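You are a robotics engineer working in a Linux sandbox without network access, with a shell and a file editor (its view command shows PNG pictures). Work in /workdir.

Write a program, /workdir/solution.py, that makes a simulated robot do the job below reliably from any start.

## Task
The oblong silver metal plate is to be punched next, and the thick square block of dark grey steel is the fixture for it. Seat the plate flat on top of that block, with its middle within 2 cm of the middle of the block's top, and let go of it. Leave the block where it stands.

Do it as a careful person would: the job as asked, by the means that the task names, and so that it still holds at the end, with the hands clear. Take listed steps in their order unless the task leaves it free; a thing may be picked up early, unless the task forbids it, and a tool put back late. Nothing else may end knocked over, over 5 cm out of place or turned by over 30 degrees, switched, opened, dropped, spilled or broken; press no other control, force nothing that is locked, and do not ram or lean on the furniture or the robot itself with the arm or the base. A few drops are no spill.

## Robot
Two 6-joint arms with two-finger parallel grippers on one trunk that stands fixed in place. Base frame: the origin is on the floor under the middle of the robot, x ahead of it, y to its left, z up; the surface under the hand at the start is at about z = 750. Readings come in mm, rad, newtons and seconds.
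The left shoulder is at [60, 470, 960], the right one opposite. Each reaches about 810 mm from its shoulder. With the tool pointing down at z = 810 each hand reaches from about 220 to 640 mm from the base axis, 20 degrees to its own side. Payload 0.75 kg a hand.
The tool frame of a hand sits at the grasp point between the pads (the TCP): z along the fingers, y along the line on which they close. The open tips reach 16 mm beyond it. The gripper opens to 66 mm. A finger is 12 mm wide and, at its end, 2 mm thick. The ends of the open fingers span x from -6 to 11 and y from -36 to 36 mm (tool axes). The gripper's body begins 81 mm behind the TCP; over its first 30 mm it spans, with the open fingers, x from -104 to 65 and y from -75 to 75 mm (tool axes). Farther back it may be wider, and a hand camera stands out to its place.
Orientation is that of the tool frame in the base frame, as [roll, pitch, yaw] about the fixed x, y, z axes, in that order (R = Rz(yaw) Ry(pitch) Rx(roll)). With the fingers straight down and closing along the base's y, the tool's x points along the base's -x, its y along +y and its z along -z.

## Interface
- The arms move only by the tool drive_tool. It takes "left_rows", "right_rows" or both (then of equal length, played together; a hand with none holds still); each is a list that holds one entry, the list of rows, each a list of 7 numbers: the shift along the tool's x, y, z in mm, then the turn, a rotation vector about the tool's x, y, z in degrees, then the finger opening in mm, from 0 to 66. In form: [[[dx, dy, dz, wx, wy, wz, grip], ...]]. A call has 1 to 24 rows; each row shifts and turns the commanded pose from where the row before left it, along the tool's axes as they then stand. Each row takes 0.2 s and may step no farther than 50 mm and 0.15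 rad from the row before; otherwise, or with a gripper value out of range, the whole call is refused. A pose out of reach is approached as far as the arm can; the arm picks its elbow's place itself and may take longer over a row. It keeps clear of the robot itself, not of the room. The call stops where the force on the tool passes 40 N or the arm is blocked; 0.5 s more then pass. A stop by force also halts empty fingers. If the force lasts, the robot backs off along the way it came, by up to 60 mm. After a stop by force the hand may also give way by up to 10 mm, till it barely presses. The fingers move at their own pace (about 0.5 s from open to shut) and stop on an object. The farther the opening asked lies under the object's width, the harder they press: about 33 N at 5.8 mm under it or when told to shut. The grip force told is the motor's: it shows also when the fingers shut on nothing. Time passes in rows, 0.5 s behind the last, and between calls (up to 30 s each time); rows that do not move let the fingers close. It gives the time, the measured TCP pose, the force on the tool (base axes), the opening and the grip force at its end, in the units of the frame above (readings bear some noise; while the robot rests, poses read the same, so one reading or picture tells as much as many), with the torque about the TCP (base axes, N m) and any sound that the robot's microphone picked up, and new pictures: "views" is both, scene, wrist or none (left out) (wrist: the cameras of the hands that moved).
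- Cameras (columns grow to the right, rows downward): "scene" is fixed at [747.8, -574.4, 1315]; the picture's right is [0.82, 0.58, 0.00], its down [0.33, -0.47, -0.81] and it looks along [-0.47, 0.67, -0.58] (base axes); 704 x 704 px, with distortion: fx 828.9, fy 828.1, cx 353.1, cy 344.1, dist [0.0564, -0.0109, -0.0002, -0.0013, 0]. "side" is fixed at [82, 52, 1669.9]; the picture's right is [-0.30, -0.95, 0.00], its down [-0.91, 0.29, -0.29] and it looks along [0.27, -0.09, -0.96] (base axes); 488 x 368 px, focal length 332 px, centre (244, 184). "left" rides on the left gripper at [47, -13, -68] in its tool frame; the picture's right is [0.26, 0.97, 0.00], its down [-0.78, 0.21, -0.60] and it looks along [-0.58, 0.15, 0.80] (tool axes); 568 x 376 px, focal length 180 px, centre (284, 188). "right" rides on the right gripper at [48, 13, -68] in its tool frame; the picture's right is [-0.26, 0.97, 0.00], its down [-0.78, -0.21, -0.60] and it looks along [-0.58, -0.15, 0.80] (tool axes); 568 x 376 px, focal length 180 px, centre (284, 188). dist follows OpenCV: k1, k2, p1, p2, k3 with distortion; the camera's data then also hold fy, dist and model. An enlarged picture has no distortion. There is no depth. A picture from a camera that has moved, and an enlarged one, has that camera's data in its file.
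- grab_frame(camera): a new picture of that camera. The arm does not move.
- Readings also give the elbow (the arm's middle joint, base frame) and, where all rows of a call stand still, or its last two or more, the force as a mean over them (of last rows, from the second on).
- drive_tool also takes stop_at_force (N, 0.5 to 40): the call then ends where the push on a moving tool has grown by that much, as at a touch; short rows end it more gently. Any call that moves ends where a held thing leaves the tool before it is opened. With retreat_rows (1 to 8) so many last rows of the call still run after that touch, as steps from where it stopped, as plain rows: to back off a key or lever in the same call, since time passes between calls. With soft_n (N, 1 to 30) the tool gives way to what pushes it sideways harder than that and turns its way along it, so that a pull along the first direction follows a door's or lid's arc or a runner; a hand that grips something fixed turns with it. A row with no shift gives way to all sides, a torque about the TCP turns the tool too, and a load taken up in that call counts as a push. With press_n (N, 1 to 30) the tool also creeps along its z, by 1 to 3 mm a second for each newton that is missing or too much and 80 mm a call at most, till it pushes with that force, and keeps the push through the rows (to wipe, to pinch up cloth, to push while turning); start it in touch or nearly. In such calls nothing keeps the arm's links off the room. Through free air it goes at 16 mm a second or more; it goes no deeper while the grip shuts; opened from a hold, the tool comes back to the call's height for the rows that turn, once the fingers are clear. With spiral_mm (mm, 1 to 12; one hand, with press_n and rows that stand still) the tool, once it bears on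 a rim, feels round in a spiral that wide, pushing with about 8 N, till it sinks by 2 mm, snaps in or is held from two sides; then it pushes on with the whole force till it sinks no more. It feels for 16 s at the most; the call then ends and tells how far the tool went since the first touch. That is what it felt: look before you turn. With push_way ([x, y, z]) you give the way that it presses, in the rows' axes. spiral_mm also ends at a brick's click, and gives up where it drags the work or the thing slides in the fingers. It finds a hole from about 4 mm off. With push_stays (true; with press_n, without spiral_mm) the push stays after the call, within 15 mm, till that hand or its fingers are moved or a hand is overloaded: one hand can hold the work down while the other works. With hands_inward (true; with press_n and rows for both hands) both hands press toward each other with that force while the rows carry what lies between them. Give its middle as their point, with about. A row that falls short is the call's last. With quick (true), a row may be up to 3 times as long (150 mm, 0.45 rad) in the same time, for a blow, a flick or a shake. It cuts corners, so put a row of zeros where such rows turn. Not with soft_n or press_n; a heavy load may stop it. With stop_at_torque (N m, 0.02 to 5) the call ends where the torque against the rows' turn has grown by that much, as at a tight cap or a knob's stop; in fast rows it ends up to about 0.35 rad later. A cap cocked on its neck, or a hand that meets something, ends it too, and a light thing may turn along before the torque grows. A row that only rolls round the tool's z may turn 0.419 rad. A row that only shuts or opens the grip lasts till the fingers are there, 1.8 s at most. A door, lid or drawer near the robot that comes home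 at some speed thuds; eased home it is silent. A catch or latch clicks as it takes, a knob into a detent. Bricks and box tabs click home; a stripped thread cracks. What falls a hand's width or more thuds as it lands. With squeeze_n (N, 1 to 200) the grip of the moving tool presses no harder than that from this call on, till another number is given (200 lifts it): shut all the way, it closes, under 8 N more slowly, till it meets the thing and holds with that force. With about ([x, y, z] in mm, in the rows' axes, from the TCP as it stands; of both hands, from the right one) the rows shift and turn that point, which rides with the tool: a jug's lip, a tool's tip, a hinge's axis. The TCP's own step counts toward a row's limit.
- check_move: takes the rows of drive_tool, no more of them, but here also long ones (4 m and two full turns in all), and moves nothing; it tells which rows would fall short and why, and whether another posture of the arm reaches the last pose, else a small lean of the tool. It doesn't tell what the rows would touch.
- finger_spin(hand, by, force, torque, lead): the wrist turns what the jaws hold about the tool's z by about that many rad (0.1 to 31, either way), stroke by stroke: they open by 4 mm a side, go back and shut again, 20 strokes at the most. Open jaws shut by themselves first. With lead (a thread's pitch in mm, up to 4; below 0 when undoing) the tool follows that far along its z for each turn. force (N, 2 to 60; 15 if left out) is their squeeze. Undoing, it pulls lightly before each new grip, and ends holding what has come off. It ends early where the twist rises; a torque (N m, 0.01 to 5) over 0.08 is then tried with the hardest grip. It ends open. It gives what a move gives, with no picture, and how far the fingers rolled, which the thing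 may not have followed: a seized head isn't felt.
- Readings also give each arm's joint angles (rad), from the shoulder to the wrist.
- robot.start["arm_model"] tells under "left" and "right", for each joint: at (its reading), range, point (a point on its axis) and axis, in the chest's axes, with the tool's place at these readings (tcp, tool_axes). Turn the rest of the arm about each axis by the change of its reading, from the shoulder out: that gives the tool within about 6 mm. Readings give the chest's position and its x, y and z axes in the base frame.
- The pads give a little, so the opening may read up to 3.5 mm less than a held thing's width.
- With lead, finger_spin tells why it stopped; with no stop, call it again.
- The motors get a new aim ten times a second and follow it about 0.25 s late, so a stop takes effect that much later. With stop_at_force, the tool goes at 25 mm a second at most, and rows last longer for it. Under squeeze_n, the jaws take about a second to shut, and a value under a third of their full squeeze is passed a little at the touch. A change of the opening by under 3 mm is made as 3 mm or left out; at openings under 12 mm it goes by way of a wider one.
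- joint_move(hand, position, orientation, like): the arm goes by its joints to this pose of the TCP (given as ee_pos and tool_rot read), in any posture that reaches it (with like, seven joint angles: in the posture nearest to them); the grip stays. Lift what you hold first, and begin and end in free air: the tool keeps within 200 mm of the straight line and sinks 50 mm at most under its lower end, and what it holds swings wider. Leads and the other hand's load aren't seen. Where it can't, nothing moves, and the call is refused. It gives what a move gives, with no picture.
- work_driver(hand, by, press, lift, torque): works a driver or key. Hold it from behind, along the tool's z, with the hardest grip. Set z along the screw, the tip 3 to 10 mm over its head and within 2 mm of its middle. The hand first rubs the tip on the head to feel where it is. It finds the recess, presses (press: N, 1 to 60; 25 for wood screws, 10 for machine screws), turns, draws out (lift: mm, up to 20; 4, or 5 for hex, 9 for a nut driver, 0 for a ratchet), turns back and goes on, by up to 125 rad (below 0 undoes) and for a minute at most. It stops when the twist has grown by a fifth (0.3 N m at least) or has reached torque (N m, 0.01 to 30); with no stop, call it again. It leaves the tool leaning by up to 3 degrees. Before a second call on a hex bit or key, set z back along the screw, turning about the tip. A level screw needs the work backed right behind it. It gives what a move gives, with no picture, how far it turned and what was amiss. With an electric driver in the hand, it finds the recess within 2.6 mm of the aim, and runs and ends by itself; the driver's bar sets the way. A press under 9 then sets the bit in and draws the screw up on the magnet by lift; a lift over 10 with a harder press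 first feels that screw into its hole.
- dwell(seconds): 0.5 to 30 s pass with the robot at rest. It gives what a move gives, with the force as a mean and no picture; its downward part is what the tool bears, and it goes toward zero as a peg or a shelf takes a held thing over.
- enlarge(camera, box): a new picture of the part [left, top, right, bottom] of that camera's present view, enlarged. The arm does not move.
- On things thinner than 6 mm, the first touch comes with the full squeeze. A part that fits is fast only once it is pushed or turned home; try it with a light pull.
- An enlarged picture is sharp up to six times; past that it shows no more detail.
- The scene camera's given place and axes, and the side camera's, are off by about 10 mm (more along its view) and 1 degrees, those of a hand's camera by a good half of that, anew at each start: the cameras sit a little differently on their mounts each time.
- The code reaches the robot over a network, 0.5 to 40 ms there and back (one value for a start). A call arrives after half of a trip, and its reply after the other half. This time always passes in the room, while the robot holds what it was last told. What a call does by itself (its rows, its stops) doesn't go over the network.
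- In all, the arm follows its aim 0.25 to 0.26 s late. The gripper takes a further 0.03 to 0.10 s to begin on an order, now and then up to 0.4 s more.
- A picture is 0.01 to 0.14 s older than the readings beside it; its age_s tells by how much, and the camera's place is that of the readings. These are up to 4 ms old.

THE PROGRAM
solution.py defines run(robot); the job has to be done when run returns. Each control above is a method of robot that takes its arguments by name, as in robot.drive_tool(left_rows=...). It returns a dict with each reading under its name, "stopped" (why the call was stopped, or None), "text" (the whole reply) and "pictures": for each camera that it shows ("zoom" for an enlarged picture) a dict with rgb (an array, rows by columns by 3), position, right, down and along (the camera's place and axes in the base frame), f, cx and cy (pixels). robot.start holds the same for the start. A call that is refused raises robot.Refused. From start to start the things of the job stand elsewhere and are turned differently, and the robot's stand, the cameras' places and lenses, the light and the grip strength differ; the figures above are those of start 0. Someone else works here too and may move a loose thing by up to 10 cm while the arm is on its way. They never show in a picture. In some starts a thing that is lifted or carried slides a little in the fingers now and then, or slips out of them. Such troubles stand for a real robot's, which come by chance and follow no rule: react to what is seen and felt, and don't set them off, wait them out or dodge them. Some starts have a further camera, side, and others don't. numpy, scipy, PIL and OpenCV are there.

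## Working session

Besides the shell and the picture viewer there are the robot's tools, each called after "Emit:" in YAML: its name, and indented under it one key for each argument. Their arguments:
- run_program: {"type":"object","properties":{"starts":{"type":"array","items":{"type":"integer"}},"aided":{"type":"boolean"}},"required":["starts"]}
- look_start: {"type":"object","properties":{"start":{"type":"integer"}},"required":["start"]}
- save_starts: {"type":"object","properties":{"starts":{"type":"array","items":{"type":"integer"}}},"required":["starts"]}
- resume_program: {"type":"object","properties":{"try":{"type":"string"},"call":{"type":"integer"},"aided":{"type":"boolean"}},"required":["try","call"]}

Start 0 reads:
time: 0.0
left_ee_pos: [404.0, 107.7, 954.8]
left_tool_rot: [3.133, -0.009, -3.141]
left_ft_force: [0.2, -0.2, 0.0]
left_ft_torque: [0.04, 0.04, -0.04]
left_opening: 65.9
left_finger_force: 0.0
left_joint angles: [0.812, 0.534, 0.0, 1.148, 0.002, 1.471, 0.81]
left_elbow: [200.0, 322.0, 1188.0]
right_ee_pos: [398.0, -208.5, 1009.7]
right_tool_rot: [-3.135, -0.007, -3.14]
right_ft_force: [0.1, 0.6, 0.7]
right_ft_torque: [-0.03, 0.03, -0.01]
right_opening: 65.9
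right_finger_force: 0.0
right_joint angles: [0.658, 0.246, 0.0, 1.415, 0.0, 1.491, 0.656]
right_elbow: [163.0, -390.0, 1236.9]
chest position: [-0.0, -0.0, 959.9]
chest axes: [[1.0, 0.0, 0.0], [0.0, 1.0, 0.0], [0.0, 0.0, 1.0]]
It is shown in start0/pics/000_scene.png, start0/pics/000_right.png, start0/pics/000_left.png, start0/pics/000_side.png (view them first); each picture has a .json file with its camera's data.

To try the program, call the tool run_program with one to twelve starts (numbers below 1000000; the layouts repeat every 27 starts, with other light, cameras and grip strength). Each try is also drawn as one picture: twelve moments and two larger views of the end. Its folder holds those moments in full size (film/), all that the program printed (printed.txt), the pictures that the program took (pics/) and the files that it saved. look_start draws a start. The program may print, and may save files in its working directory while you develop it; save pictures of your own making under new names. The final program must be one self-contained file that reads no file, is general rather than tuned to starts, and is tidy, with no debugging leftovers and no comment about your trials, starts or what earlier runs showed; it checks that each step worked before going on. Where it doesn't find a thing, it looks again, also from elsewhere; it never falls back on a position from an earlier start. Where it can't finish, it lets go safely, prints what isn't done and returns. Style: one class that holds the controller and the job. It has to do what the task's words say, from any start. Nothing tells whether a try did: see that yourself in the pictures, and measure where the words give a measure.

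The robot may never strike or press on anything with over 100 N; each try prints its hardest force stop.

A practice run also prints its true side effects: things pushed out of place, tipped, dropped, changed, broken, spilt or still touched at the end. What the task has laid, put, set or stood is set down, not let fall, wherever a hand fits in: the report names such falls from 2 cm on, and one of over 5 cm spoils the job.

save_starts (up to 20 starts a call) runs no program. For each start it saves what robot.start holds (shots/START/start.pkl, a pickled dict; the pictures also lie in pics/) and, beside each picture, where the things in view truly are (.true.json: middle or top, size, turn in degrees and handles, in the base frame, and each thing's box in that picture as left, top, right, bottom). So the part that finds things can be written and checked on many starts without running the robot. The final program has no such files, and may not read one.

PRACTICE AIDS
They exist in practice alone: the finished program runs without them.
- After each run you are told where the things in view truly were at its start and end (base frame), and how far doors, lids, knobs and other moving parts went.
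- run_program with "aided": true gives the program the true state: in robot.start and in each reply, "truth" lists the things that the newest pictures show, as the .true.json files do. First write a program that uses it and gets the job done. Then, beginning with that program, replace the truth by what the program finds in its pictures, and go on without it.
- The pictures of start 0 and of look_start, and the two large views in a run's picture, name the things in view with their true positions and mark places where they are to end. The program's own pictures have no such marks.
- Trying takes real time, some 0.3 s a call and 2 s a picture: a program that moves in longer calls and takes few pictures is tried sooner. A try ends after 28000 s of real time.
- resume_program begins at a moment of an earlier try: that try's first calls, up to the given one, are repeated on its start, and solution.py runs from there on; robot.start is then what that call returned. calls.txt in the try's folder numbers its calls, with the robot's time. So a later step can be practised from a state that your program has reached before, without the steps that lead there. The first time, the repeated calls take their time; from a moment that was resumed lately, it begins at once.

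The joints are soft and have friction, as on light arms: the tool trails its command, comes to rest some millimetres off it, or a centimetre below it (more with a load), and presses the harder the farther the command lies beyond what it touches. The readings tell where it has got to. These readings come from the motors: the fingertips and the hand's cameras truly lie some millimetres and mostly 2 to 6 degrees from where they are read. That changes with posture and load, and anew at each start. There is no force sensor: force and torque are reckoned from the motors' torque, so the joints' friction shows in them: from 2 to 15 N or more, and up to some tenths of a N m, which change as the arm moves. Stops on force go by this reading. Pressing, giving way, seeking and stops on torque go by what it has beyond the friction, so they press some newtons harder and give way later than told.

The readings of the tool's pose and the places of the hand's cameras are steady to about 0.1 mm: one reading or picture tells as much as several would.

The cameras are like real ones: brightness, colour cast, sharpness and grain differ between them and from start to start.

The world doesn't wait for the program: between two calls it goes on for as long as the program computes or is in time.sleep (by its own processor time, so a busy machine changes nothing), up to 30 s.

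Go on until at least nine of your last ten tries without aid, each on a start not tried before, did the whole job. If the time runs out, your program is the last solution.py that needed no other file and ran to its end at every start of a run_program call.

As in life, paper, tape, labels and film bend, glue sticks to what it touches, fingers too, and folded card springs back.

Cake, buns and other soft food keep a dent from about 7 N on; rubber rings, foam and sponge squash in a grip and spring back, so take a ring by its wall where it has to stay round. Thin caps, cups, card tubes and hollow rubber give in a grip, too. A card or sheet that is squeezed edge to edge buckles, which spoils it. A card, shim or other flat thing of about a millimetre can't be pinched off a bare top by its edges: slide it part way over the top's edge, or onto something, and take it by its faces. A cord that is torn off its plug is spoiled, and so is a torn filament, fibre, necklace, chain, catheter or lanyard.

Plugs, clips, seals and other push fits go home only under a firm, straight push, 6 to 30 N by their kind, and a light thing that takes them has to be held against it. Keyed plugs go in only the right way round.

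```bash
cd /workdir; ls -laR . | head -50; for f in start0/pics/*.json; do echo $f; cat $f; echo; done; nproc; free -g; python3 -V; pip list 2>/dev/null
```

```text
.:
total 16
drwxr-xr-x  4 agent agent 4096 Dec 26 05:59 .
drwxr-xr-x 22 root  root  4096 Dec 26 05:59 ..
drwxr-xr-x  2 agent agent 4096 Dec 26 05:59 pics
drwxr-xr-x  3 agent agent 4096 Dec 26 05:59 start0

./pics:
total 8
drwxr-xr-x 2 agent agent 4096 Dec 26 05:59 .
drwxr-xr-x 4 agent agent 4096 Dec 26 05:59 ..

./start0:
total 12
drwxr-xr-x 3 agent agent 4096 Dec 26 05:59 .
drwxr-xr-x 4 agent agent 4096 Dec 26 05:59 ..
drwxr-xr-x 2 agent agent 4096 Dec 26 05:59 pics

./start0/pics:
total 1600
drwxr-xr-x 2 agent agent   4096 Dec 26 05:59 .
drwxr-xr-x 3 agent agent   4096 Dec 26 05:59 ..
-rw-r--r-- 1 agent agent    193 Jan  1  1970 000_left.json
-rw-r--r-- 1 agent agent 323605 Jan  1  1970 000_left.png
-rw-r--r-- 1 agent agent    199 Jan  1  1970 000_right.json
-rw-r--r-- 1 agent agent 309272 Jan  1  1970 000_right.png
-rw-r--r-- 1 agent agent    274 Jan  1  1970 000_scene.json
-rw-r--r-- 1 agent agent 643989 Jan  1  1970 000_scene.png
-rw-r--r-- 1 agent agent    193 Jan  1  1970 000_side.json
-rw-r--r-- 1 agent agent 326343 Jan  1  1970 000_side.png
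start0/pics/000_left.json
{"position": [356.1, 94.8, 1022.8], "right": [-0.2571, 0.9664, 0.0104], "down": [0.7813, 0.2015, 0.5907], "along": [0.5687, 0.16, -0.8068], "f": 180.3, "cx": 284.0, "cy": 188.0, "age_s": 0.025}
start0/pics/000_right.json
{"position": [351.0, -194.5, 1077.9], "right": [0.2539, 0.9672, -0.0089], "down": [0.7809, -0.1996, 0.5921], "along": [0.5708, -0.1573, -0.8059], "f": 180.3, "cx": 284.0, "cy": 188.0, "age_s": 0.032}
start0/pics/000_scene.json
{"position": [747.8, -574.4, 1315.0], "right": [0.8181, 0.5751, 0.0], "down": [0.3335, -0.4745, -0.8147], "along": [-0.4685, 0.6665, -0.58], "f": 828.9, "cx": 353.1, "cy": 344.1, "fy": 828.1, "dist": [0.0564, -0.0109, -0.0002, -0.0013, 0], "model": "radial", "age_s": 0.051}
start0/pics/000_side.json
{"position": [82.0, 52.0, 1669.9], "right": [-0.3031, -0.953, 0.0], "down": [-0.9127, 0.2903, -0.2874], "along": [0.2739, -0.0871, -0.9578], "f": 332.5, "cx": 244.0, "cy": 184.0, "age_s": 0.02}
2
               total        used        free      shared  buff/cache   available
Mem:               3           0           3           0           0           3
Swap:              0           0           0
Python 3.13.15
```

View /workdir/start0/pics/000_scene.png

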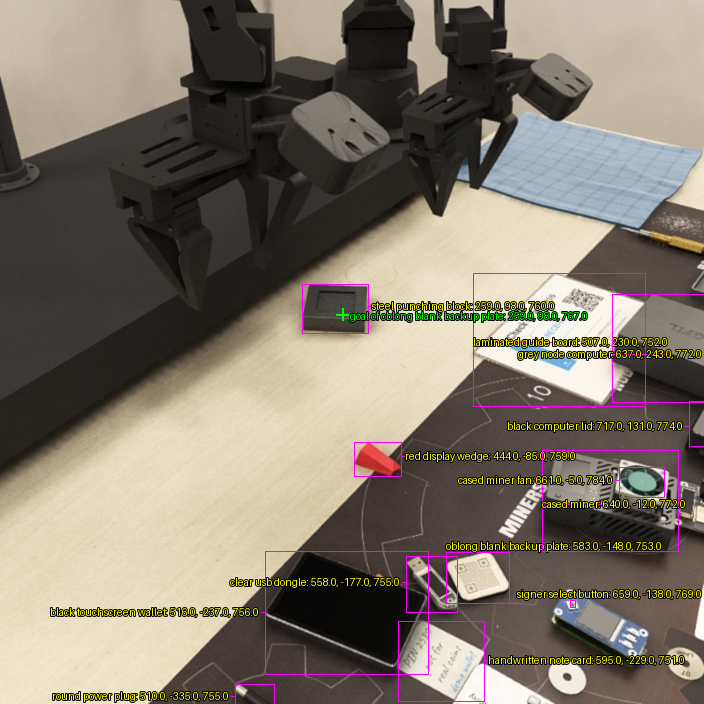

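View /workdir/start0/pics/000_right.png

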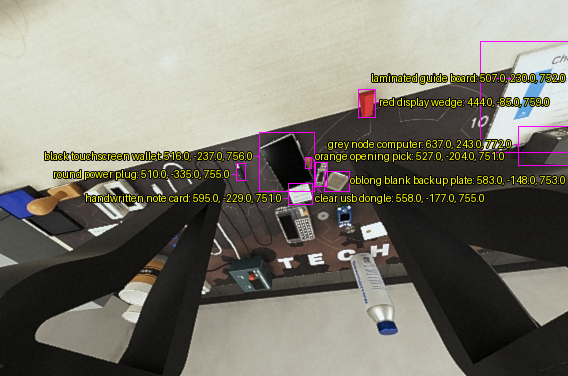

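View /workdir/start0/pics/000_left.png

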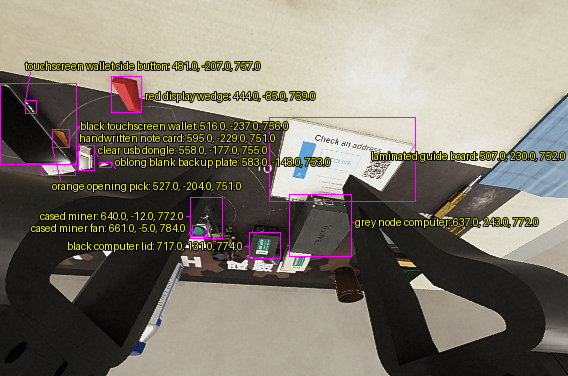

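View /workdir/start0/pics/000_side.png

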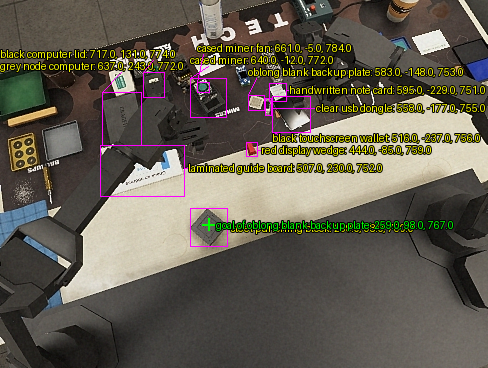

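Emit:
save_starts:
  starts: [0,1,2,3,4,5,6,7,8,9,10,11,12,13,14,15,16,17,18,19]

```text
shots/0: start.pkl, pics/000_scene.true.json, pics/000_right.true.json, pics/000_left.true.json, pics/000_side.true.json
shots/1: start.pkl, pics/000_scene.true.json, pics/000_right.true.json, pics/000_left.true.json, pics/000_side.true.json
shots/2: start.pkl, pics/000_scene.true.json, pics/000_right.true.json, pics/000_left.true.json, pics/000_side.true.json
shots/3: start.pkl, pics/000_scene.true.json, pics/000_right.true.json, pics/000_left.true.json, pics/000_side.true.json
shots/4: start.pkl, pics/000_scene.true.json, pics/000_right.true.json, pics/000_left.true.json, pics/000_side.true.json
shots/5: start.pkl, pics/000_scene.true.json, pics/000_right.true.json, pics/000_left.true.json, pics/000_side.true.json
shots/6: start.pkl, pics/000_scene.true.json, pics/000_right.true.json, pics/000_left.true.json, pics/000_side.true.json
shots/7: start.pkl, pics/000_scene.true.json, pics/000_right.true.json, pics/000_left.true.json, pics/000_side.true.json
shots/8: start.pkl, pics/000_scene.true.json, pics/000_right.true.json, pics/000_left.true.json, pics/000_side.true.json
shots/9: start.pkl, pics/000_scene.true.json, pics/000_right.true.json, pics/000_left.true.json, pics/000_side.true.json
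shots/10: start.pkl, pics/000_scene.true.json, pics/000_right.true.json, pics/000_left.true.json, pics/000_side.true.json
shots/11: start.pkl, pics/000_scene.true.json, pics/000_right.true.json, pics/000_left.true.json, pics/000_side.true.json
shots/12: start.pkl, pics/000_scene.true.json, pics/000_right.true.json, pics/000_left.true.json, pics/000_side.true.json
shots/13: start.pkl, pics/000_scene.true.json, pics/000_right.true.json, pics/000_left.true.json, pics/000_side.true.json
shots/14: start.pkl, pics/000_scene.true.json, pics/000_right.true.json, pics/000_left.true.json, pics/000_side.true.json
shots/15: start.pkl, pics/000_scene.true.json, pics/000_right.true.json, pics/000_left.true.json, pics/000_side.true.json
shots/16: start.pkl, pics/000_scene.true.json, pics/000_right.true.json, pics/000_left.true.json, pics/000_side.true.json
shots/17: start.pkl, pics/000_scene.true.json, pics/000_right.true.json, pics/000_left.true.json, pics/000_side.true.json
shots/18: start.pkl, pics/000_scene.true.json, pics/000_right.true.json, pics/000_left.true.json, pics/000_side.true.json
shots/19: start.pkl, pics/000_scene.true.json, pics/000_right.true.json, pics/000_left.true.json, pics/000_side.true.json
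```

```bash
cd /workdir; ls shots shots/0 shots/0/pics; cat shots/0/pics/*scene.true.json; python3 -c "
import cv2, numpy, scipy, PIL; print(cv2.__version__, numpy.__version__, scipy.__version__, PIL.__version__)"; python3 -c "import torch" ; python3 -c "import sklearn"; python3 -c "import matplotlib"; which gcc g++
```

```text
shots:
0
1
10
11
12
13
14
15
16
17
18
19
2
3
4
5
6
7
8
9

shots/0:
pics
start.pkl

shots/0/pics:
000_left.json
000_left.png
000_left.true.json
000_right.json
000_right.png
000_right.true.json
000_scene.json
000_scene.png
000_scene.true.json
000_side.json
000_side.png
000_side.true.json
{"time_s": 0.0, "things": [{"name": "oblong blank backup plate", "centre": [583.0, -148.0, 753.0], "size": [40.0, 42.0, 4.0], "yaw": 143.0, "tilt": 0, "foot_top_z": [751.0, 755.0], "box": [446, 552, 509, 603]}, {"name": "punching block seat", "top": [259.0, 98.0, 767.0], "size": [42.0, 42.0], "yaw": -58.0}, {"name": "steel punching block", "centre": [259.0, 98.0, 760.0], "size": [72.0, 72.0, 20.0], "yaw": -148.0, "tilt": 0, "foot_top_z": [750.0, 770.0], "box": [302, 284, 368, 333]}, {"name": "laminated guide board", "centre": [507.0, 230.0, 752.0], "size": [155.0, 217.0, 2.0], "yaw": 180.0, "tilt": 0, "foot_top_z": [751.0, 752.0], "box": [473, 273, 645, 406]}, {"name": "touchscreen wallet side button", "centre": [481.0, -207.0, 757.0], "handles": [[481.0, -207.0, 757.0]], "moves": "slides", "axis": [0.19, -0.98, 0.0], "now": -0.0, "shut_open": [0.0, 0.0]}, {"name": "red display wedge", "centre": [444.0, -85.0, 759.0], "size": [40.0, 26.0, 16.0], "yaw": -180.0, "tilt": 2, "foot_top_z": [750.0, 767.0], "box": [354, 442, 401, 476]}, {"name": "black touchscreen wallet", "centre": [516.0, -237.0, 756.0], "size": [109.0, 69.0, 11.0], "yaw": -169.0, "tilt": 0, "foot_top_z":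 [751.0, 762.0], "box": [265, 551, 428, 674]}, {"name": "orange opening pick", "centre": [527.0, -204.0, 751.0], "size": [25.0, 24.0, 1.0], "yaw": 176.0, "tilt": 0, "foot_top_z": [751.0, 752.0]}, {"name": "clear usb dongle", "centre": [558.0, -177.0, 755.0], "size": [17.0, 9.0, 54.0], "yaw": 69.0, "tilt": 90, "foot_top_z": [751.0, 759.0], "box": [406, 556, 457, 612]}, {"name": "round power plug", "centre": [510.0, -335.0, 755.0], "size": [9.0, 9.0, 37.0], "yaw": 90.0, "tilt": 90, "foot_top_z": [751.0, 760.0], "box": [235, 684, 274, 707]}, {"name": "grey node computer", "centre": [637.0, 243.0, 772.0], "size": [146.0, 100.0, 40.0], "yaw": 178.0, "tilt": 1, "foot_top_z": [751.0, 792.0], "box": [612, 294, 716, 402]}, {"name": "cased miner", "centre": [640.0, -12.0, 772.0], "size": [105.0, 64.0, 42.0], "yaw": -165.0, "tilt": 0, "foot_top_z": [751.0, 793.0], "box": [542, 450, 678, 551]}, {"name": "cased miner fan", "centre": [661.0, -5.0, 784.0], "moves": "turns", "axis": [0.0, 0.0, 1.0], "pivot": [661.0, -5.0, 785.0], "now": 0.0, "shut_open": [0.0, 360.0], "box": [619, 467, 664, 497]}, {"name": "handwritten note card", "centre": [595.0, -229.0, 751.0], "size": [53.0, 46.0, 0.0], "yaw": -176.0, "tilt": 0, "foot_top_z": [751.0, 751.0], "box": [398, 621, 484, 701]}, {"name": "black computer lid", "centre": [717.0, 131.0, 774.0], "size": [94.0, 64.0, 9.0], "yaw": -180.0, "tilt": 0, "foot_top_z": [769.0, 778.0], "box": [689, 401, 716, 446]}, {"name": "signer select button", "centre": [659.0, -138.0, 769.0], "handles": [[659.0, -138.0, 771.0]], "moves": "slides", "axis": [0.0, 0.0, -1.0], "now": -0.0, "shut_open": [0.0, 0.0], "box": [570, 600, 575, 607]}]}4.12.0 2.3.5 1.16.1 12.3.0Traceback (most recent call last):
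  File "<string>", line 1, in <module>
    import torch
ModuleNotFoundError: No module named 'torch'
Traceback (most recent call last):
  File "<string>", line 1, in <module>
    import sklearn
ModuleNotFoundError: No module named 'sklearn'
Traceback (most recent call last):
  File "<string>", line 1, in <module>
    import matplotlib
ModuleNotFoundError: No module named 'matplotlib'
which: no gcc in (/usr/local/sbin:/usr/local/bin:/usr/sbin:/usr/bin:/sbin:/bin)
which: no g++ in (/usr/local/sbin:/usr/local/bin:/usr/sbin:/usr/bin:/sbin:/bin)
```

Emit:
save_starts:
  starts: [20,21,22,23,24,25,26,27,28,29,30,31,32,33,34,35,36,37,38,39]

```text
shots/20: start.pkl, pics/000_scene.true.json, pics/000_right.true.json, pics/000_left.true.json, pics/000_side.true.json
shots/21: start.pkl, pics/000_scene.true.json, pics/000_right.true.json, pics/000_left.true.json, pics/000_side.true.json
shots/22: start.pkl, pics/000_scene.true.json, pics/000_right.true.json, pics/000_left.true.json, pics/000_side.true.json
shots/23: start.pkl, pics/000_scene.true.json, pics/000_right.true.json, pics/000_left.true.json, pics/000_side.true.json
shots/24: start.pkl, pics/000_scene.true.json, pics/000_right.true.json, pics/000_left.true.json, pics/000_side.true.json
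shots/25: start.pkl, pics/000_scene.true.json, pics/000_right.true.json, pics/000_left.true.json, pics/000_side.true.json
shots/26: start.pkl, pics/000_scene.true.json, pics/000_right.true.json, pics/000_left.true.json, pics/000_side.true.json
shots/27: start.pkl, pics/000_scene.true.json, pics/000_right.true.json, pics/000_left.true.json, pics/000_side.true.json
shots/28: start.pkl, pics/000_scene.true.json, pics/000_right.true.json, pics/000_left.true.json, pics/000_side.true.json
shots/29: start.pkl, pics/000_scene.true.json, pics/000_right.true.json, pics/000_left.true.json, pics/000_side.true.json
shots/30: start.pkl, pics/000_scene.true.json, pics/000_right.true.json, pics/000_left.true.json, pics/000_side.true.json
shots/31: start.pkl, pics/000_scene.true.json, pics/000_right.true.json, pics/000_left.true.json, pics/000_side.true.json
shots/32: start.pkl, pics/000_scene.true.json, pics/000_right.true.json, pics/000_left.true.json, pics/000_side.true.json
shots/33: start.pkl, pics/000_scene.true.json, pics/000_right.true.json, pics/000_left.true.json, pics/000_side.true.json
shots/34: start.pkl, pics/000_scene.true.json, pics/000_right.true.json, pics/000_left.true.json, pics/000_side.true.json
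shots/35: start.pkl, pics/000_scene.true.json, pics/000_right.true.json, pics/000_left.true.json, pics/000_side.true.json
shots/36: start.pkl, pics/000_scene.true.json, pics/000_right.true.json, pics/000_left.true.json, pics/000_side.true.json
shots/37: start.pkl, pics/000_scene.true.json, pics/000_right.true.json, pics/000_left.true.json, pics/000_side.true.json
shots/38: start.pkl, pics/000_scene.true.json, pics/000_right.true.json, pics/000_left.true.json, pics/000_side.true.json
shots/39: start.pkl, pics/000_scene.true.json, pics/000_right.true.json, pics/000_left.true.json, pics/000_side.true.json
```

```bash
cd /workdir; mkdir -p dev; cat > dev/list.py <<'E'
import pickle, json, glob, os
for s in sorted(int(x) for x in os.listdir('shots')):
    st=pickle.load(open(f'shots/{s}/start.pkl','rb'))
    th={}
    seen={}
    for f in glob.glob(f'shots/{s}/pics/*.true.json'):
        for t in json.load(open(f))['things']:
            th[t['name']]=t
            seen.setdefault(t['name'],[]).append(f.split('_')[-1][:2]+('B' if 'box' in t else ''))
    p=th.get('oblong blank backup plate'); b=th.get('steel punching block'); se=th.get('punching block seat')
    print(s, list(st['pictures']), 'P',p and (p['centre'],p['size'],p['yaw'],p['tilt']),seen.get('oblong blank backup plate'),'B',b and (b['centre'],b['size'],b['yaw']),seen.get('steel punching block'), se and (se['size'],se['yaw'],se['top'][2]))
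st=pickle.load(open(f'shots/0/start.pkl','rb'))
for k,v in st.items():
    if k!='pictures': print(k,v)
print({k:(v if k!='rgb' else v.shape) for k,v in st['pictures']['scene'].items()})
E
python3 dev/list.py
```

```text
0 ['scene', 'right', 'left', 'side'] P ([583.0, -148.0, 753.0], [40.0, 42.0, 4.0], 143.0, 0) ['siB', 'scB', 'riB', 'leB'] B ([259.0, 98.0, 760.0], [72.0, 72.0, 20.0], -148.0) ['siB', 'scB', 'ri', 'le'] ([42.0, 42.0], -58.0, 767.0)
1 ['scene', 'right', 'left', 'side'] P ([583.0, -148.0, 753.0], [40.0, 42.0, 4.0], 143.0, 0) ['siB', 'scB', 'riB', 'leB'] B ([272.0, -141.0, 760.0], [72.0, 72.0, 20.0], -51.0) ['siB', 'scB', 'ri', 'leB'] ([42.0, 42.0], 39.0, 767.0)
2 ['scene', 'right', 'left', 'side'] P ([583.0, -48.0, 753.0], [40.0, 42.0, 4.0], 143.0, 0) ['siB', 'scB', 'riB', 'le'] B ([321.0, 43.0, 760.0], [72.0, 72.0, 20.0], -123.0) ['siB', 'scB', 'riB', 'leB'] ([42.0, 42.0], -33.0, 767.0)
3 ['scene', 'right', 'left', 'side'] P ([583.0, -98.0, 753.0], [40.0, 42.0, 4.0], 143.0, 0) ['siB', 'scB', 'ri', 'le'] B ([314.0, 145.0, 760.0], [72.0, 72.0, 20.0], 21.0) ['siB', 'scB', 'ri', 'leB'] ([42.0, 42.0], 110.0, 767.0)
4 ['scene', 'right', 'left', 'side'] P ([583.0, -98.0, 753.0], [40.0, 42.0, 4.0], 143.0, 0) ['siB', 'scB', 'ri', 'le'] B ([268.0, 124.0, 760.0], [72.0, 72.0, 20.0], -86.0) ['siB', 'scB', 'ri', 'leB'] ([42.0, 42.0], 4.0, 767.0)
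5 ['scene', 'right', 'left', 'side'] P ([633.0, -148.0, 753.0], [40.0, 42.0, 4.0], 143.0, 0) ['siB', 'scB', 'riB', 'le'] B ([309.0, 83.0, 760.0], [72.0, 72.0, 20.0], -20.0) ['siB', 'scB', 'riB', 'leB'] ([42.0, 42.0], 70.0, 767.0)
6 ['scene', 'right', 'left', 'side'] P ([583.0, -98.0, 753.0], [40.0, 42.0, 4.0], 143.0, 0) ['siB', 'scB', 'ri', 'leB'] B ([290.0, 101.0, 760.0], [72.0, 72.0, 20.0], 84.0) ['siB', 'scB', 'ri', 'leB'] ([42.0, 42.0], 174.0, 767.0)
7 ['scene', 'right', 'left', 'side'] P ([583.0, -48.0, 753.0], [40.0, 42.0, 4.0], 143.0, 0) ['siB', 'scB', 'riB', 'leB'] B ([339.0, 137.0, 760.0], [72.0, 72.0, 20.0], -49.0) ['siB', 'scB', 'riB', 'leB'] ([42.0, 42.0], 41.0, 767.0)
8 ['scene', 'right', 'left', 'side'] P ([583.0, -48.0, 753.0], [40.0, 42.0, 4.0], 143.0, 0) ['siB', 'scB', 'riB', 'leB'] B ([244.0, 152.0, 760.0], [72.0, 72.0, 20.0], 153.0) ['siB', 'scB', 'ri', 'leB'] ([42.0, 42.0], -117.0, 767.0)
9 ['scene', 'right', 'left', 'side'] P ([583.0, -148.0, 753.0], [40.0, 42.0, 4.0], 143.0, 0) ['siB', 'scB', 'riB', 'le'] B ([352.0, 33.0, 760.0], [72.0, 72.0, 20.0], -80.0) ['siB', 'scB', 'riB', 'leB'] ([42.0, 42.0], 10.0, 767.0)
10 ['scene', 'right', 'left', 'side'] P ([633.0, -148.0, 753.0], [40.0, 42.0, 4.0], 143.0, 0) ['siB', 'scB', 'riB', 'le'] B ([357.0, -11.0, 760.0], [72.0, 72.0, 20.0], 73.0) ['siB', 'scB', 'riB', 'leB'] ([42.0, 42.0], 163.0, 767.0)
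11 ['scene', 'right', 'left', 'side'] P ([583.0, -148.0, 753.0], [40.0, 42.0, 4.0], 143.0, 0) ['siB', 'scB', 'riB', 'le'] B ([267.0, 12.0, 760.0], [72.0, 72.0, 20.0], -146.0) ['siB', 'scB', 'riB', 'leB'] ([42.0, 42.0], -56.0, 767.0)
12 ['scene', 'right', 'left', 'side'] P ([583.0, -198.0, 753.0], [40.0, 42.0, 4.0], 143.0, 0) ['siB', 'scB', 'riB', 'le'] B ([294.0, 79.0, 760.0], [72.0, 72.0, 20.0], -30.0) ['siB', 'scB', 'riB', 'leB'] ([42.0, 42.0], 60.0, 767.0)
13 ['scene', 'right', 'left', 'side'] P ([583.0, -98.0, 753.0], [40.0, 42.0, 4.0], 143.0, 0) ['siB', 'scB', 'riB', 'le'] B ([344.0, 147.0, 760.0], [72.0, 72.0, 20.0], -46.0) ['siB', 'scB', 'riB', 'leB'] ([42.0, 42.0], 44.0, 767.0)
14 ['scene', 'right', 'left', 'side'] P ([633.0, -148.0, 753.0], [40.0, 42.0, 4.0], 143.0, 0) ['siB', 'scB', 'riB', 'le'] B ([273.0, -3.0, 760.0], [72.0, 72.0, 20.0], -133.0) ['siB', 'scB', 'riB', 'le'] ([42.0, 42.0], -43.0, 767.0)
15 ['scene', 'right', 'left', 'side'] P ([583.0, -98.0, 753.0], [40.0, 42.0, 4.0], 143.0, 0) ['siB', 'scB', 'riB', 'le'] B ([242.0, 86.0, 760.0], [72.0, 72.0, 20.0], -53.0) ['siB', 'scB', 'ri', 'leB'] ([42.0, 42.0], 37.0, 767.0)
16 ['scene', 'right', 'left', 'side'] P ([583.0, -148.0, 753.0], [40.0, 42.0, 4.0], 143.0, 0) ['siB', 'scB', 'riB', 'le'] B ([312.0, 35.0, 760.0], [72.0, 72.0, 20.0], 91.0) ['siB', 'scB', 'riB', 'leB'] ([42.0, 42.0], -179.0, 767.0)
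17 ['scene', 'right', 'left', 'side'] P ([482.0, 343.0, 753.0], [40.0, 42.0, 4.0], -172.0, 0) ['siB', 'scB', 'ri', 'leB'] B ([252.0, 151.0, 760.0], [72.0, 72.0, 20.0], -56.0) ['siB', 'scB', 'riB', 'leB'] ([42.0, 42.0], 34.0, 767.0)
18 ['scene', 'right', 'left', 'side'] P ([583.0, -98.0, 753.0], [40.0, 42.0, 4.0], 143.0, 0) ['siB', 'scB', 'ri', 'le'] B ([351.0, 120.0, 760.0], [72.0, 72.0, 20.0], 173.0) ['siB', 'scB', 'ri', 'leB'] ([42.0, 42.0], -97.0, 767.0)
19 ['scene', 'right', 'left', 'side'] P ([583.0, -98.0, 753.0], [40.0, 42.0, 4.0], 143.0, 0) ['siB', 'scB', 'ri', 'le'] B ([305.0, 111.0, 760.0], [72.0, 72.0, 20.0], -118.0) ['siB', 'scB', 'ri', 'leB'] ([42.0, 42.0], -28.0, 767.0)
20 ['scene', 'right', 'left', 'side'] P ([583.0, -98.0, 753.0], [40.0, 42.0, 4.0], 143.0, 0) ['siB', 'scB', 'riB', 'le'] B ([367.0, 87.0, 760.0], [72.0, 72.0, 20.0], 37.0) ['siB', 'scB', 'riB', 'leB'] ([42.0, 42.0], 127.0, 767.0)
21 ['scene', 'right', 'left', 'side'] P ([633.0, -148.0, 753.0], [40.0, 42.0, 4.0], 143.0, 0) ['siB', 'scB', 'riB', 'le'] B ([384.0, 79.0, 760.0], [72.0, 72.0, 20.0], -156.0) ['siB', 'scB', 'riB', 'leB'] ([42.0, 42.0], -66.0, 767.0)
22 ['scene', 'right', 'left', 'side'] P ([633.0, -148.0, 753.0], [40.0, 42.0, 4.0], 143.0, 0) ['siB', 'scB', 'riB', 'le'] B ([359.0, -27.0, 760.0], [72.0, 72.0, 20.0], -94.0) ['siB', 'scB', 'riB', 'leB'] ([42.0, 42.0], -4.0, 767.0)
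23 ['scene', 'right', 'left', 'side'] P ([633.0, -148.0, 753.0], [40.0, 42.0, 4.0], 143.0, 0) ['siB', 'scB', 'ri', 'le'] B ([316.0, -6.0, 760.0], [72.0, 72.0, 20.0], -6.0) ['siB', 'scB', 'ri', 'leB'] ([42.0, 42.0], 84.0, 767.0)
24 ['scene', 'right', 'left', 'side'] P ([583.0, -148.0, 753.0], [40.0, 42.0, 4.0], 143.0, 0) ['siB', 'scB', 'riB', 'le'] B ([356.0, -33.0, 760.0], [72.0, 72.0, 20.0], -49.0) ['siB', 'scB', 'riB', 'leB'] ([42.0, 42.0], 41.0, 767.0)
25 ['scene', 'right', 'left', 'side'] P ([583.0, -148.0, 753.0], [40.0, 42.0, 4.0], 143.0, 0) ['siB', 'scB', 'riB', 'le'] B ([399.0, 68.0, 760.0], [72.0, 72.0, 20.0], 177.0) ['siB', 'scB', 'riB', 'leB'] ([42.0, 42.0], -93.0, 767.0)
26 ['scene', 'right', 'left', 'side'] P ([633.0, -148.0, 753.0], [40.0, 42.0, 4.0], 143.0, 0) ['siB', 'scB', 'riB', 'le'] B ([309.0, 119.0, 760.0], [72.0, 72.0, 20.0], -20.0) ['siB', 'scB', 'riB', 'leB'] ([42.0, 42.0], 70.0, 767.0)
27 ['scene', 'right', 'left', 'side'] P ([583.0, -148.0, 753.0], [40.0, 42.0, 4.0], 143.0, 0) ['siB', 'scB', 'riB', 'le'] B ([259.0, 98.0, 760.0], [72.0, 72.0, 20.0], -148.0) ['siB', 'scB', 'ri', 'le'] ([42.0, 42.0], -58.0, 767.0)
28 ['scene', 'right', 'left', 'side'] P ([583.0, -148.0, 753.0], [40.0, 42.0, 4.0], 143.0, 0) ['siB', 'scB', 'ri', 'leB'] B ([272.0, -141.0, 760.0], [72.0, 72.0, 20.0], -51.0) ['siB', 'scB', 'ri', 'leB'] ([42.0, 42.0], 39.0, 767.0)
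29 ['scene', 'right', 'left', 'side'] P ([583.0, -48.0, 753.0], [40.0, 42.0, 4.0], 143.0, 0) ['siB', 'scB', 'riB', 'le'] B ([321.0, 43.0, 760.0], [72.0, 72.0, 20.0], -123.0) ['siB', 'scB', 'riB', 'leB'] ([42.0, 42.0], -33.0, 767.0)
30 ['scene', 'right', 'left', 'side'] P ([583.0, -98.0, 753.0], [40.0, 42.0, 4.0], 143.0, 0) ['siB', 'scB', 'ri', 'le'] B ([314.0, 145.0, 760.0], [72.0, 72.0, 20.0], 21.0) ['siB', 'scB', 'ri', 'leB'] ([42.0, 42.0], 110.0, 767.0)
31 ['scene', 'right', 'left', 'side'] P ([583.0, -98.0, 753.0], [40.0, 42.0, 4.0], 143.0, 0) ['siB', 'scB', 'riB', 'leB'] B ([268.0, 124.0, 760.0], [72.0, 72.0, 20.0], -86.0) ['siB', 'scB', 'ri', 'le'] ([42.0, 42.0], 4.0, 767.0)
32 ['scene', 'right', 'left', 'side'] P ([633.0, -148.0, 753.0], [40.0, 42.0, 4.0], 143.0, 0) ['siB', 'scB', 'riB', 'le'] B ([309.0, 83.0, 760.0], [72.0, 72.0, 20.0], -20.0) ['siB', 'scB', 'riB', 'leB'] ([42.0, 42.0], 70.0, 767.0)
33 ['scene', 'right', 'left', 'side'] P ([583.0, -98.0, 753.0], [40.0, 42.0, 4.0], 143.0, 0) ['siB', 'scB', 'ri', 'leB'] B ([290.0, 101.0, 760.0], [72.0, 72.0, 20.0], 84.0) ['siB', 'scB', 'ri', 'leB'] ([42.0, 42.0], 174.0, 767.0)
34 ['scene', 'right', 'left', 'side'] P ([583.0, -48.0, 753.0], [40.0, 42.0, 4.0], 143.0, 0) ['siB', 'scB', 'riB', 'le'] B ([339.0, 137.0, 760.0], [72.0, 72.0, 20.0], -49.0) ['siB', 'scB', 'riB', 'leB'] ([42.0, 42.0], 41.0, 767.0)
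35 ['scene', 'right', 'left', 'side'] P ([583.0, -48.0, 753.0], [40.0, 42.0, 4.0], 143.0, 0) ['siB', 'scB', 'ri', 'leB'] B ([244.0, 152.0, 760.0], [72.0, 72.0, 20.0], 153.0) ['siB', 'scB', 'ri', 'le'] ([42.0, 42.0], -117.0, 767.0)
36 ['scene', 'right', 'left', 'side'] P ([583.0, -148.0, 753.0], [40.0, 42.0, 4.0], 143.0, 0) ['siB', 'scB', 'riB', 'le'] B ([352.0, 33.0, 760.0], [72.0, 72.0, 20.0], -80.0) ['siB', 'scB', 'riB', 'leB'] ([42.0, 42.0], 10.0, 767.0)
37 ['scene', 'right', 'left', 'side'] P ([633.0, -148.0, 753.0], [40.0, 42.0, 4.0], 143.0, 0) ['siB', 'scB', 'riB', 'le'] B ([357.0, -11.0, 760.0], [72.0, 72.0, 20.0], 73.0) ['siB', 'scB', 'riB', 'leB'] ([42.0, 42.0], 163.0, 767.0)
38 ['scene', 'right', 'left', 'side'] P ([583.0, -148.0, 753.0], [40.0, 42.0, 4.0], 143.0, 0) ['siB', 'scB', 'ri', 'le'] B ([267.0, 12.0, 760.0], [72.0, 72.0, 20.0], -146.0) ['siB', 'scB', 'ri', 'le'] ([42.0, 42.0], -56.0, 767.0)
39 ['scene', 'right', 'left', 'side'] P ([583.0, -198.0, 753.0], [40.0, 42.0, 4.0], 143.0, 0) ['siB', 'scB', 'riB', 'le'] B ([294.0, 79.0, 760.0], [72.0, 72.0, 20.0], -30.0) ['siB', 'scB', 'ri', 'leB'] ([42.0, 42.0], 60.0, 767.0)
stopped None
text time: 0.0
left_ee_pos: [404.0, 107.7, 954.8]
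left_tool_rot: [3.133, -0.009, -3.141]
left_ft_force: [0.2, -0.2, 0.0]
left_ft_torque: [0.04, 0.04, -0.04]
left_opening: 65.9
left_finger_force: 0.0
left_joint angles: [0.812, 0.534, 0.0, 1.148, 0.002, 1.471, 0.81]
left_elbow: [200.0, 322.0, 1188.0]
right_ee_pos: [398.0, -208.5, 1009.7]
right_tool_rot: [-3.135, -0.007, -3.14]
right_ft_force: [0.1, 0.6, 0.7]
right_ft_torque: [-0.03, 0.03, -0.01]
right_opening: 65.9
right_finger_force: 0.0
right_joint angles: [0.658, 0.246, 0.0, 1.415, 0.0, 1.491, 0.656]
right_elbow: [163.0, -390.0, 1236.9]
chest position: [-0.0, -0.0, 959.9]
chest axes: [[1.0, 0.0, 0.0], [0.0, 1.0, 0.0], [0.0, 0.0, 1.0]]
time 0.0
left_ee_pos [404.0, 107.7, 954.8]
left_tool_rot [3.133, -0.009, -3.141]
left_ft_force [0.2, -0.2, 0.0]
left_ft_torque [0.04, 0.04, -0.04]
left_opening 65.9
left_finger_force 0.0
left_joint angles [0.812, 0.534, 0.0, 1.148, 0.002, 1.471, 0.81]
left_elbow [200.0, 322.0, 1188.0]
right_ee_pos [398.0, -208.5, 1009.7]
right_tool_rot [-3.135, -0.007, -3.14]
right_ft_force [0.1, 0.6, 0.7]
right_ft_torque [-0.03, 0.03, -0.01]
right_opening 65.9
right_finger_force 0.0
right_joint angles [0.658, 0.246, 0.0, 1.415, 0.0, 1.491, 0.656]
right_elbow [163.0, -390.0, 1236.9]
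chest position [-0.0, -0.0, 959.9]
chest axes [[1.0, 0.0, 0.0], [0.0, 1.0, 0.0], [0.0, 0.0, 1.0]]
arm_model {'left': {'at': [0.81071, 0.53372, 0.0, 1.14912, 0.00175, 1.47149, 0.81001], 'range': [[-3.05433, 3.05433], [-1.81514, 1.22173], [0.0, 0.0], [0.03491, 3.10669], [-3.05433, 3.05433], [-1.8326, 2.19911], [-3.05433, 3.05433]], 'point': [[60.0, 470.0, -48.0], [60.0, 470.0, 0.0], [60.0, 470.0, 0.0], [200.5, 322.2, 228.0], [337.4, 178.2, 205.6], [405.9, 106.1, 194.4], [404.8, 107.0, 89.7]], 'axis': [[0.0, 0.0, -1.0], [0.7248, 0.689, 0.0], [0.0, 0.0, 0.0], [0.7248, 0.689, 0.0], [-0.6847, 0.7202, 0.1119], [0.7246, 0.6891, -0.0016], [0.0101, -0.0082, 0.9999]], 'slides': [False, False, False, False, False, False, False], 'tcp': [403.9, 107.8, -5.3], 'tool_axes': [[-1.0, -0.0003, 0.0093], [-0.0002, 1.0, 0.0082], [-0.0093, 0.0082, -0.9999]]}, 'right': {'at': [0.65851, 0.24522, 0.0, 1.41616, -0.0007, 1.49069, 0.65694], 'range': [[-3.05433, 3.05433], [-1.81514, 1.22173], [0.0, 0.0], [0.03491, 3.10669], [-3.05433, 3.05433], [-1.8326, 2.19911], [-3.05433, 3.05433]], 'point': [[60.0, -470.0, -48.1], [60.0, -470.0, 0.0], [60.0, -470.0, 0.0], [163.3, -390.1, 276.6], [320.8, -268.2, 258.5], [399.6, -207.2, 249.4], [398.8, -208.0, 144.7]], 'axis': [[0.0, 0.0, 1.0], [-0.612, 0.7909, 0.0], [0.0, 0.0, 0.0], [-0.612, 0.7909, 0.0], [0.7876, 0.6095, -0.0905], [-0.612, 0.7908, -0.0007], [-0.0079, -0.007, -0.9999]], 'slides': [False, False, False, False, False, False, False], 'tcp': [398.1, -208.6, 49.7], 'tool_axes': [[-1.0, -0.0009, 0.0071], [-0.0009, 1.0, -0.007], [-0.0071, -0.007, -1.0]]}}
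{'position': array([ 747.8, -574.4, 1315. ]), 'right': array([0.8181, 0.5751, 0.    ]), 'down': array([ 0.3335, -0.4745, -0.8147]), 'along': array([-0.4685,  0.6665, -0.58  ]), 'f': 828.9, 'cx': 353.1, 'cy': 344.1, 'fy': 828.1, 'dist': array([ 0.0564, -0.0109, -0.0002, -0.0013,  0.    ]), 'model': 'radial', 'age_s': 0.051, 'rgb': (704, 704, 3)}
```

```bash
cd /workdir; cat > dev/mont.py <<'E'
import pickle, sys, numpy as np, cv2
def mont(ims, cols):
    h=max(i.shape[0] for i in ims); w=max(i.shape[1] for i in ims)
    rows=(len(ims)+cols-1)//cols
    M=np.zeros((rows*h,cols*w,3),np.uint8)
    for k,i in enumerate(ims):
        M[k//cols*h:k//cols*h+i.shape[0],k%cols*w:k%cols*w+i.shape[1]]=i
    return M
if __name__=='__main__':
    cam=sys.argv[1]; out=sys.argv[2]; sc=float(sys.argv[3]); cols=int(sys.argv[4])
    ims=[]
    for s in sys.argv[5:]:
        st=pickle.load(open(f'shots/{s}/start.pkl','rb'))
        im=np.ascontiguousarray(st['pictures'][cam]['rgb'][...,::-1])
        im=cv2.resize(im,None,fx=sc,fy=sc,interpolation=cv2.INTER_AREA)
        cv2.putText(im,s,(5,20),0,0.7,(0,255,255),2)
        ims.append(im)
    cv2.imwrite(out,mont(ims,cols))
E
python3 dev/mont.py scene dev/m1.png 0.7 3 1 2 3 5 12 17 20 23 26
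python3 dev/mont.py side dev/m2.png 1 3 1 2 3 5 12 17 20 23 26
python3 - <<'E'
import pickle
for s in range(40):
    st=pickle.load(open(f'shots/{s}/start.pkl','rb'))
    p=st['pictures']
    print(s,p['scene']['position'],p['scene']['along'],p['scene']['f'],p['scene']['rgb'].shape,p['side']['position'],p['side']['f'],p['left']['f'],p['left']['rgb'].shape,st['left_ee_pos'],st['right_ee_pos'],st['chest position'])
E
```

```text
0 [ 747.8 -574.4 1315. ] [-0.4685  0.6665 -0.58  ] 828.9 (704, 704, 3) [  82.    52.  1669.9] 332.5 180.3 (376, 568, 3) [404.0, 107.7, 954.8] [398.0, -208.5, 1009.7] [-0.0, -0.0, 959.9]
1 [ 927.   -72.  1373.4] [-0.721  -0.1747 -0.6706] 788.2 (704, 704, 3) [ 105.3 -161.7 1648.3] 355.3 180.3 (376, 568, 3) [289.4, -3.1, 949.4] [432.2, -392.1, 1018.3] [0.0, 0.0, 959.8]
2 [1090.8 -172.8 1703.1] [-0.6542  0.1372 -0.7438] 950.1 (704, 704, 3) [ 208.1  155.7 1632.3] 505.5 180.3 (376, 568, 3) [336.4, 110.6, 987.5] [330.3, -127.4, 1046.0] [0.1, -0.1, 960.0]
3 [-252.5  250.6 1422.4] [ 0.655  -0.4514 -0.6059] 703.0 (704, 704, 3) [ -41.   -91.5 2141. ] 505.5 180.3 (376, 568, 3) [317.3, 158.3, 1048.9] [416.1, -767.6, 981.6] [0.1, -0.0, 960.1]
4 [-194.4  326.2 1419.4] [ 0.5638 -0.5375 -0.627 ] 827.6 (704, 704, 3) [ -28.3 -229.5 1785.6] 399.1 180.3 (376, 568, 3) [334.1, 116.6, 1041.2] [332.8, -707.9, 978.6] [-0.1, 0.0, 959.9]
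5 [ 919.  -284.4 1427.8] [-0.6499  0.2615 -0.7136] 692.5 (704, 704, 3) [  78.9   63.9 1649.6] 341.2 180.3 (376, 568, 3) [338.9, 103.2, 1013.5] [369.1, -196.3, 1015.6] [0.1, -0.0, 959.9]
6 [-376.5  503.7 1623.3] [ 0.5762 -0.5498 -0.6048] 950.1 (704, 704, 3) [ 101.3 -316.5 1799.8] 357.2 180.3 (376, 568, 3) [383.0, 165.9, 960.4] [326.7, -715.7, 997.0] [0.0, -0.3, 959.8]
7 [ 984.9   87.1 1313.7] [-0.7961 -0.0827 -0.5995] 851.2 (704, 704, 3) [ 209.   240.4 1617.8] 505.5 180.3 (376, 568, 3) [410.0, 186.7, 954.0] [394.4, -138.2, 976.5] [-0.1, 0.1, 960.0]
8 [ 767.5  -83.5 1548.8] [-0.5188  0.1852 -0.8346] 663.7 (704, 704, 3) [ 127.1  197.6 1673.4] 368.2 180.3 (376, 568, 3) [365.4, 203.5, 1025.4] [330.3, -128.4, 1004.8] [0.0, 0.0, 959.8]
9 [ 920.9 -348.9 1321.6] [-0.6819  0.3904 -0.6185] 784.5 (704, 704, 3) [ 421.3  -15.1 1677.6] 505.5 180.3 (376, 568, 3) [390.5, 149.3, 951.2] [371.7, -191.6, 1002.6] [-0.0, 0.1, 960.1]
10 [1026.3   26.7 1335.7] [-0.7842 -0.0947 -0.6133] 842.6 (704, 704, 3) [ 141.7 -141.9 1638.3] 494.5 180.3 (376, 568, 3) [395.7, 133.9, 944.1] [335.1, -250.5, 1035.7] [-0.1, 0.0, 960.0]
11 [ 303.2 -731.7 1328.4] [ 0.0375  0.8435 -0.5358] 717.9 (704, 704, 3) [  66.   -98.9 1654.7] 395.1 180.3 (376, 568, 3) [340.3, 96.6, 1007.0] [348.9, -231.1, 1015.8] [-0.1, 0.1, 959.9]
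12 [ 980.5  -84.7 1371.9] [-0.7656  0.0161 -0.6431] 804.8 (704, 704, 3) [ 117.4  106.1 1662.6] 340.9 180.3 (376, 568, 3) [338.5, 104.2, 1017.3] [351.1, -227.8, 1049.7] [0.1, -0.0, 959.9]
13 [-170.6 -911.4 1996.4] [ 0.3466  0.6304 -0.6946] 950.1 (704, 704, 3) [ 168.5   61.5 1645.8] 364.4 180.3 (376, 568, 3) [378.2, 177.4, 968.5] [377.3, -180.5, 973.2] [-0.1, 0.0, 960.1]
14 [ 945.9 -435.6 1296.5] [-0.6889  0.4419 -0.5746] 778.6 (704, 704, 3) [  66.3  105.9 1646.3] 350.0 180.3 (376, 568, 3) [409.6, 82.7, 954.2] [359.2, -214.5, 964.8] [-0.1, 0.0, 960.1]
15 [ 870.5 -469.7 1803. ] [-0.4672  0.3843 -0.7963] 950.1 (704, 704, 3) [  83.    44.2 1663.8] 330.1 180.3 (376, 568, 3) [336.2, 111.4, 975.5] [363.3, -206.8, 977.5] [0.0, 0.1, 959.9]
16 [ 795.5 -366.3 1448.4] [-0.5519  0.3722 -0.7463] 715.9 (704, 704, 3) [ 199.9  -26.1 1668.3] 405.2 180.3 (376, 568, 3) [398.6, 125.7, 968.1] [340.8, -242.5, 1040.1] [-0.1, -0.1, 960.1]
17 [ 745.5  555.9 1395. ] [-0.6067 -0.3886 -0.6935] 744.8 (704, 704, 3) [  27.4  227.8 1650.7] 505.5 180.3 (376, 568, 3) [268.6, 417.7, 971.8] [285.8, 40.6, 918.1] [-0.1, 0.1, 960.2]
18 [-142.9  329.1 1379.1] [ 0.5642 -0.5722 -0.5952] 800.6 (704, 704, 3) [ 424.3 -278.4 1826.3] 505.5 180.3 (376, 568, 3) [325.6, 139.2, 1039.8] [331.1, -710.0, 984.0] [0.1, 0.1, 960.0]
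19 [ 893.3 -411.4 1642.5] [-0.6066  0.1245 -0.7852] 581.1 (704, 704, 3) [ 179.9 -385.4 1822.8] 505.5 180.3 (376, 568, 3) [329.8, 130.6, 1048.9] [327.8, -710.6, 935.4] [0.0, 0.0, 960.2]
20 [ 757.6 -435.1 1388. ] [-0.481   0.5427 -0.6886] 819.1 (704, 704, 3) [ 434.4  -68.4 1996.7] 505.5 180.3 (376, 568, 3) [331.0, 125.8, 1048.9] [405.4, -203.0, 943.5] [0.0, 0.1, 960.0]
21 [ 971.   213.3 1329.4] [-0.7191 -0.3565 -0.5965] 878.4 (704, 704, 3) [ 138.8  -11.5 1623.6] 376.3 180.3 (376, 568, 3) [340.2, 99.6, 1027.3] [453.9, -233.1, 946.8] [-0.0, 0.1, 960.2]
22 [-140.  -440.5 1336.5] [ 0.6608  0.5444 -0.5166] 859.3 (704, 704, 3) [ 119.1   24.8 1608.8] 369.6 180.3 (376, 568, 3) [349.1, 59.2, 1019.9] [430.5, -258.6, 965.1] [0.0, -0.1, 960.0]
23 [ 792.7 -319.3 1521.8] [-0.479   0.3342 -0.8117] 694.7 (704, 704, 3) [  79.5 -230.2 1621. ] 505.5 180.3 (376, 568, 3) [335.3, 113.2, 992.7] [437.6, -319.3, 1008.5] [-0.1, 0.1, 960.0]
24 [ 732.5  331.7 1431.8] [-0.4795 -0.5475 -0.6858] 825.8 (704, 704, 3) [ 143.5   91.6 1612.3] 416.7 180.3 (376, 568, 3) [343.5, 85.3, 997.9] [358.6, -214.9, 1043.9] [0.0, -0.2, 960.1]
25 [ 718.6 -312.4 1516.7] [-0.4351  0.3353 -0.8357] 737.5 (704, 704, 3) [  76.7    3.3 1968.6] 505.5 180.3 (376, 568, 3) [399.5, 122.6, 952.5] [316.1, -160.1, 1035.2] [0.1, -0.0, 960.0]
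26 [ 924.4 -419.2 1328.8] [-0.6716  0.4184 -0.6115] 743.3 (704, 704, 3) [ 405.7   84.  1712.2] 431.0 180.3 (376, 568, 3) [279.2, 78.6, 1049.2] [313.9, -164.2, 1038.8] [-0.0, 0.2, 960.1]
27 [ 977.2  -71.1 1360.1] [-0.7714  0.0522 -0.6342] 772.8 (704, 704, 3) [  91.8 -104.2 1680.8] 505.5 180.3 (376, 568, 3) [382.5, 169.1, 941.5] [387.9, -219.2, 961.6] [-0.2, -0.1, 960.0]
28 [ 919.8 -195.3 1384.1] [-0.7276  0.0603 -0.6834] 744.4 (704, 704, 3) [  98.5 -139.9 1639.2] 363.6 180.3 (376, 568, 3) [290.0, 14.8, 1049.7] [378.4, -306.1, 952.8] [0.1, 0.1, 960.0]
29 [ 830.4   21.4 1476.6] [-0.6127 -0.0661 -0.7876] 753.7 (704, 704, 3) [ 155.1  -81.5 1634.3] 397.7 180.3 (376, 568, 3) [324.8, 141.2, 1008.9] [371.0, -193.8, 1032.2] [0.1, -0.0, 960.1]
30 [ 599.1  447.4 1448.3] [-0.3814 -0.635  -0.6718] 650.1 (704, 704, 3) [  96.1 -243.1 1831.6] 369.1 180.3 (376, 568, 3) [314.1, 164.5, 1049.8] [416.3, -767.8, 922.3] [-0.1, 0.1, 959.9]
31 [ -32.4  341.2 1565.7] [ 0.4695 -0.377  -0.7984] 831.1 (704, 704, 3) [ 398.9  -74.7 1703.1] 381.2 180.3 (376, 568, 3) [403.8, 219.0, 1013.0] [385.8, -161.5, 978.4] [-0.1, 0.0, 960.0]
32 [ 714.8  823.1 1592.3] [-0.3209 -0.7442 -0.5858] 950.1 (704, 704, 3) [ 103.4 -146.2 1661. ] 505.5 180.3 (376, 568, 3) [325.8, 139.3, 1048.6] [363.0, -207.3, 1045.1] [-0.0, -0.1, 960.0]
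33 [ 899.5   51.2 1541.3] [-0.5888 -0.2563 -0.7666] 560.7 (704, 704, 3) [ 206.1 -269.7 1811.4] 505.5 180.3 (376, 568, 3) [370.8, 192.7, 979.0] [326.6, -715.3, 982.4] [-0.0, 0.1, 959.9]
34 [ 293.5  655.1 1338.3] [ 0.0277 -0.8118 -0.5832] 792.7 (704, 704, 3) [  63.   106.7 1606.2] 392.6 180.3 (376, 568, 3) [378.8, 177.6, 975.8] [336.7, -109.2, 987.5] [0.1, -0.0, 960.0]
35 [-174.6  239.1 1627.5] [ 0.5173 -0.3006 -0.8013] 569.1 (704, 704, 3) [ 191.4 -129.1 2213.7] 505.5 180.3 (376, 568, 3) [447.3, 313.5, 980.1] [353.3, -680.5, 955.5] [-0.0, -0.1, 960.0]
36 [ 791.4  297.2 1440.7] [-0.5417 -0.4614 -0.7026] 819.7 (704, 704, 3) [ 169.3   33.2 1645.5] 375.7 180.3 (376, 568, 3) [335.7, 113.0, 1033.0] [372.4, -189.8, 1001.4] [-0.2, -0.1, 960.1]
37 [1053.6 -168.7 1273.2] [-0.8237  0.0922 -0.5595] 815.8 (704, 704, 3) [ 472.1  -22.8 1667.2] 505.5 180.3 (376, 568, 3) [338.4, 102.2, 1037.0] [356.8, -271.8, 1042.2] [0.1, 0.2, 959.9]
38 [ 777.8 -230.6 1522.6] [-0.5062  0.2757 -0.8172] 670.9 (704, 704, 3) [ 152.7  -21.8 1670.3] 336.4 180.3 (376, 568, 3) [406.9, 93.8, 951.1] [423.5, -270.0, 952.4] [0.0, -0.1, 960.0]
39 [ 981.9  -86.3 1361. ] [-0.7731 -0.0049 -0.6342] 811.9 (704, 704, 3) [ -42.9  164.2 1965.6] 505.5 180.3 (376, 568, 3) [346.8, 71.7, 1011.4] [374.2, -252.2, 965.4] [0.0, -0.1, 960.0]
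```

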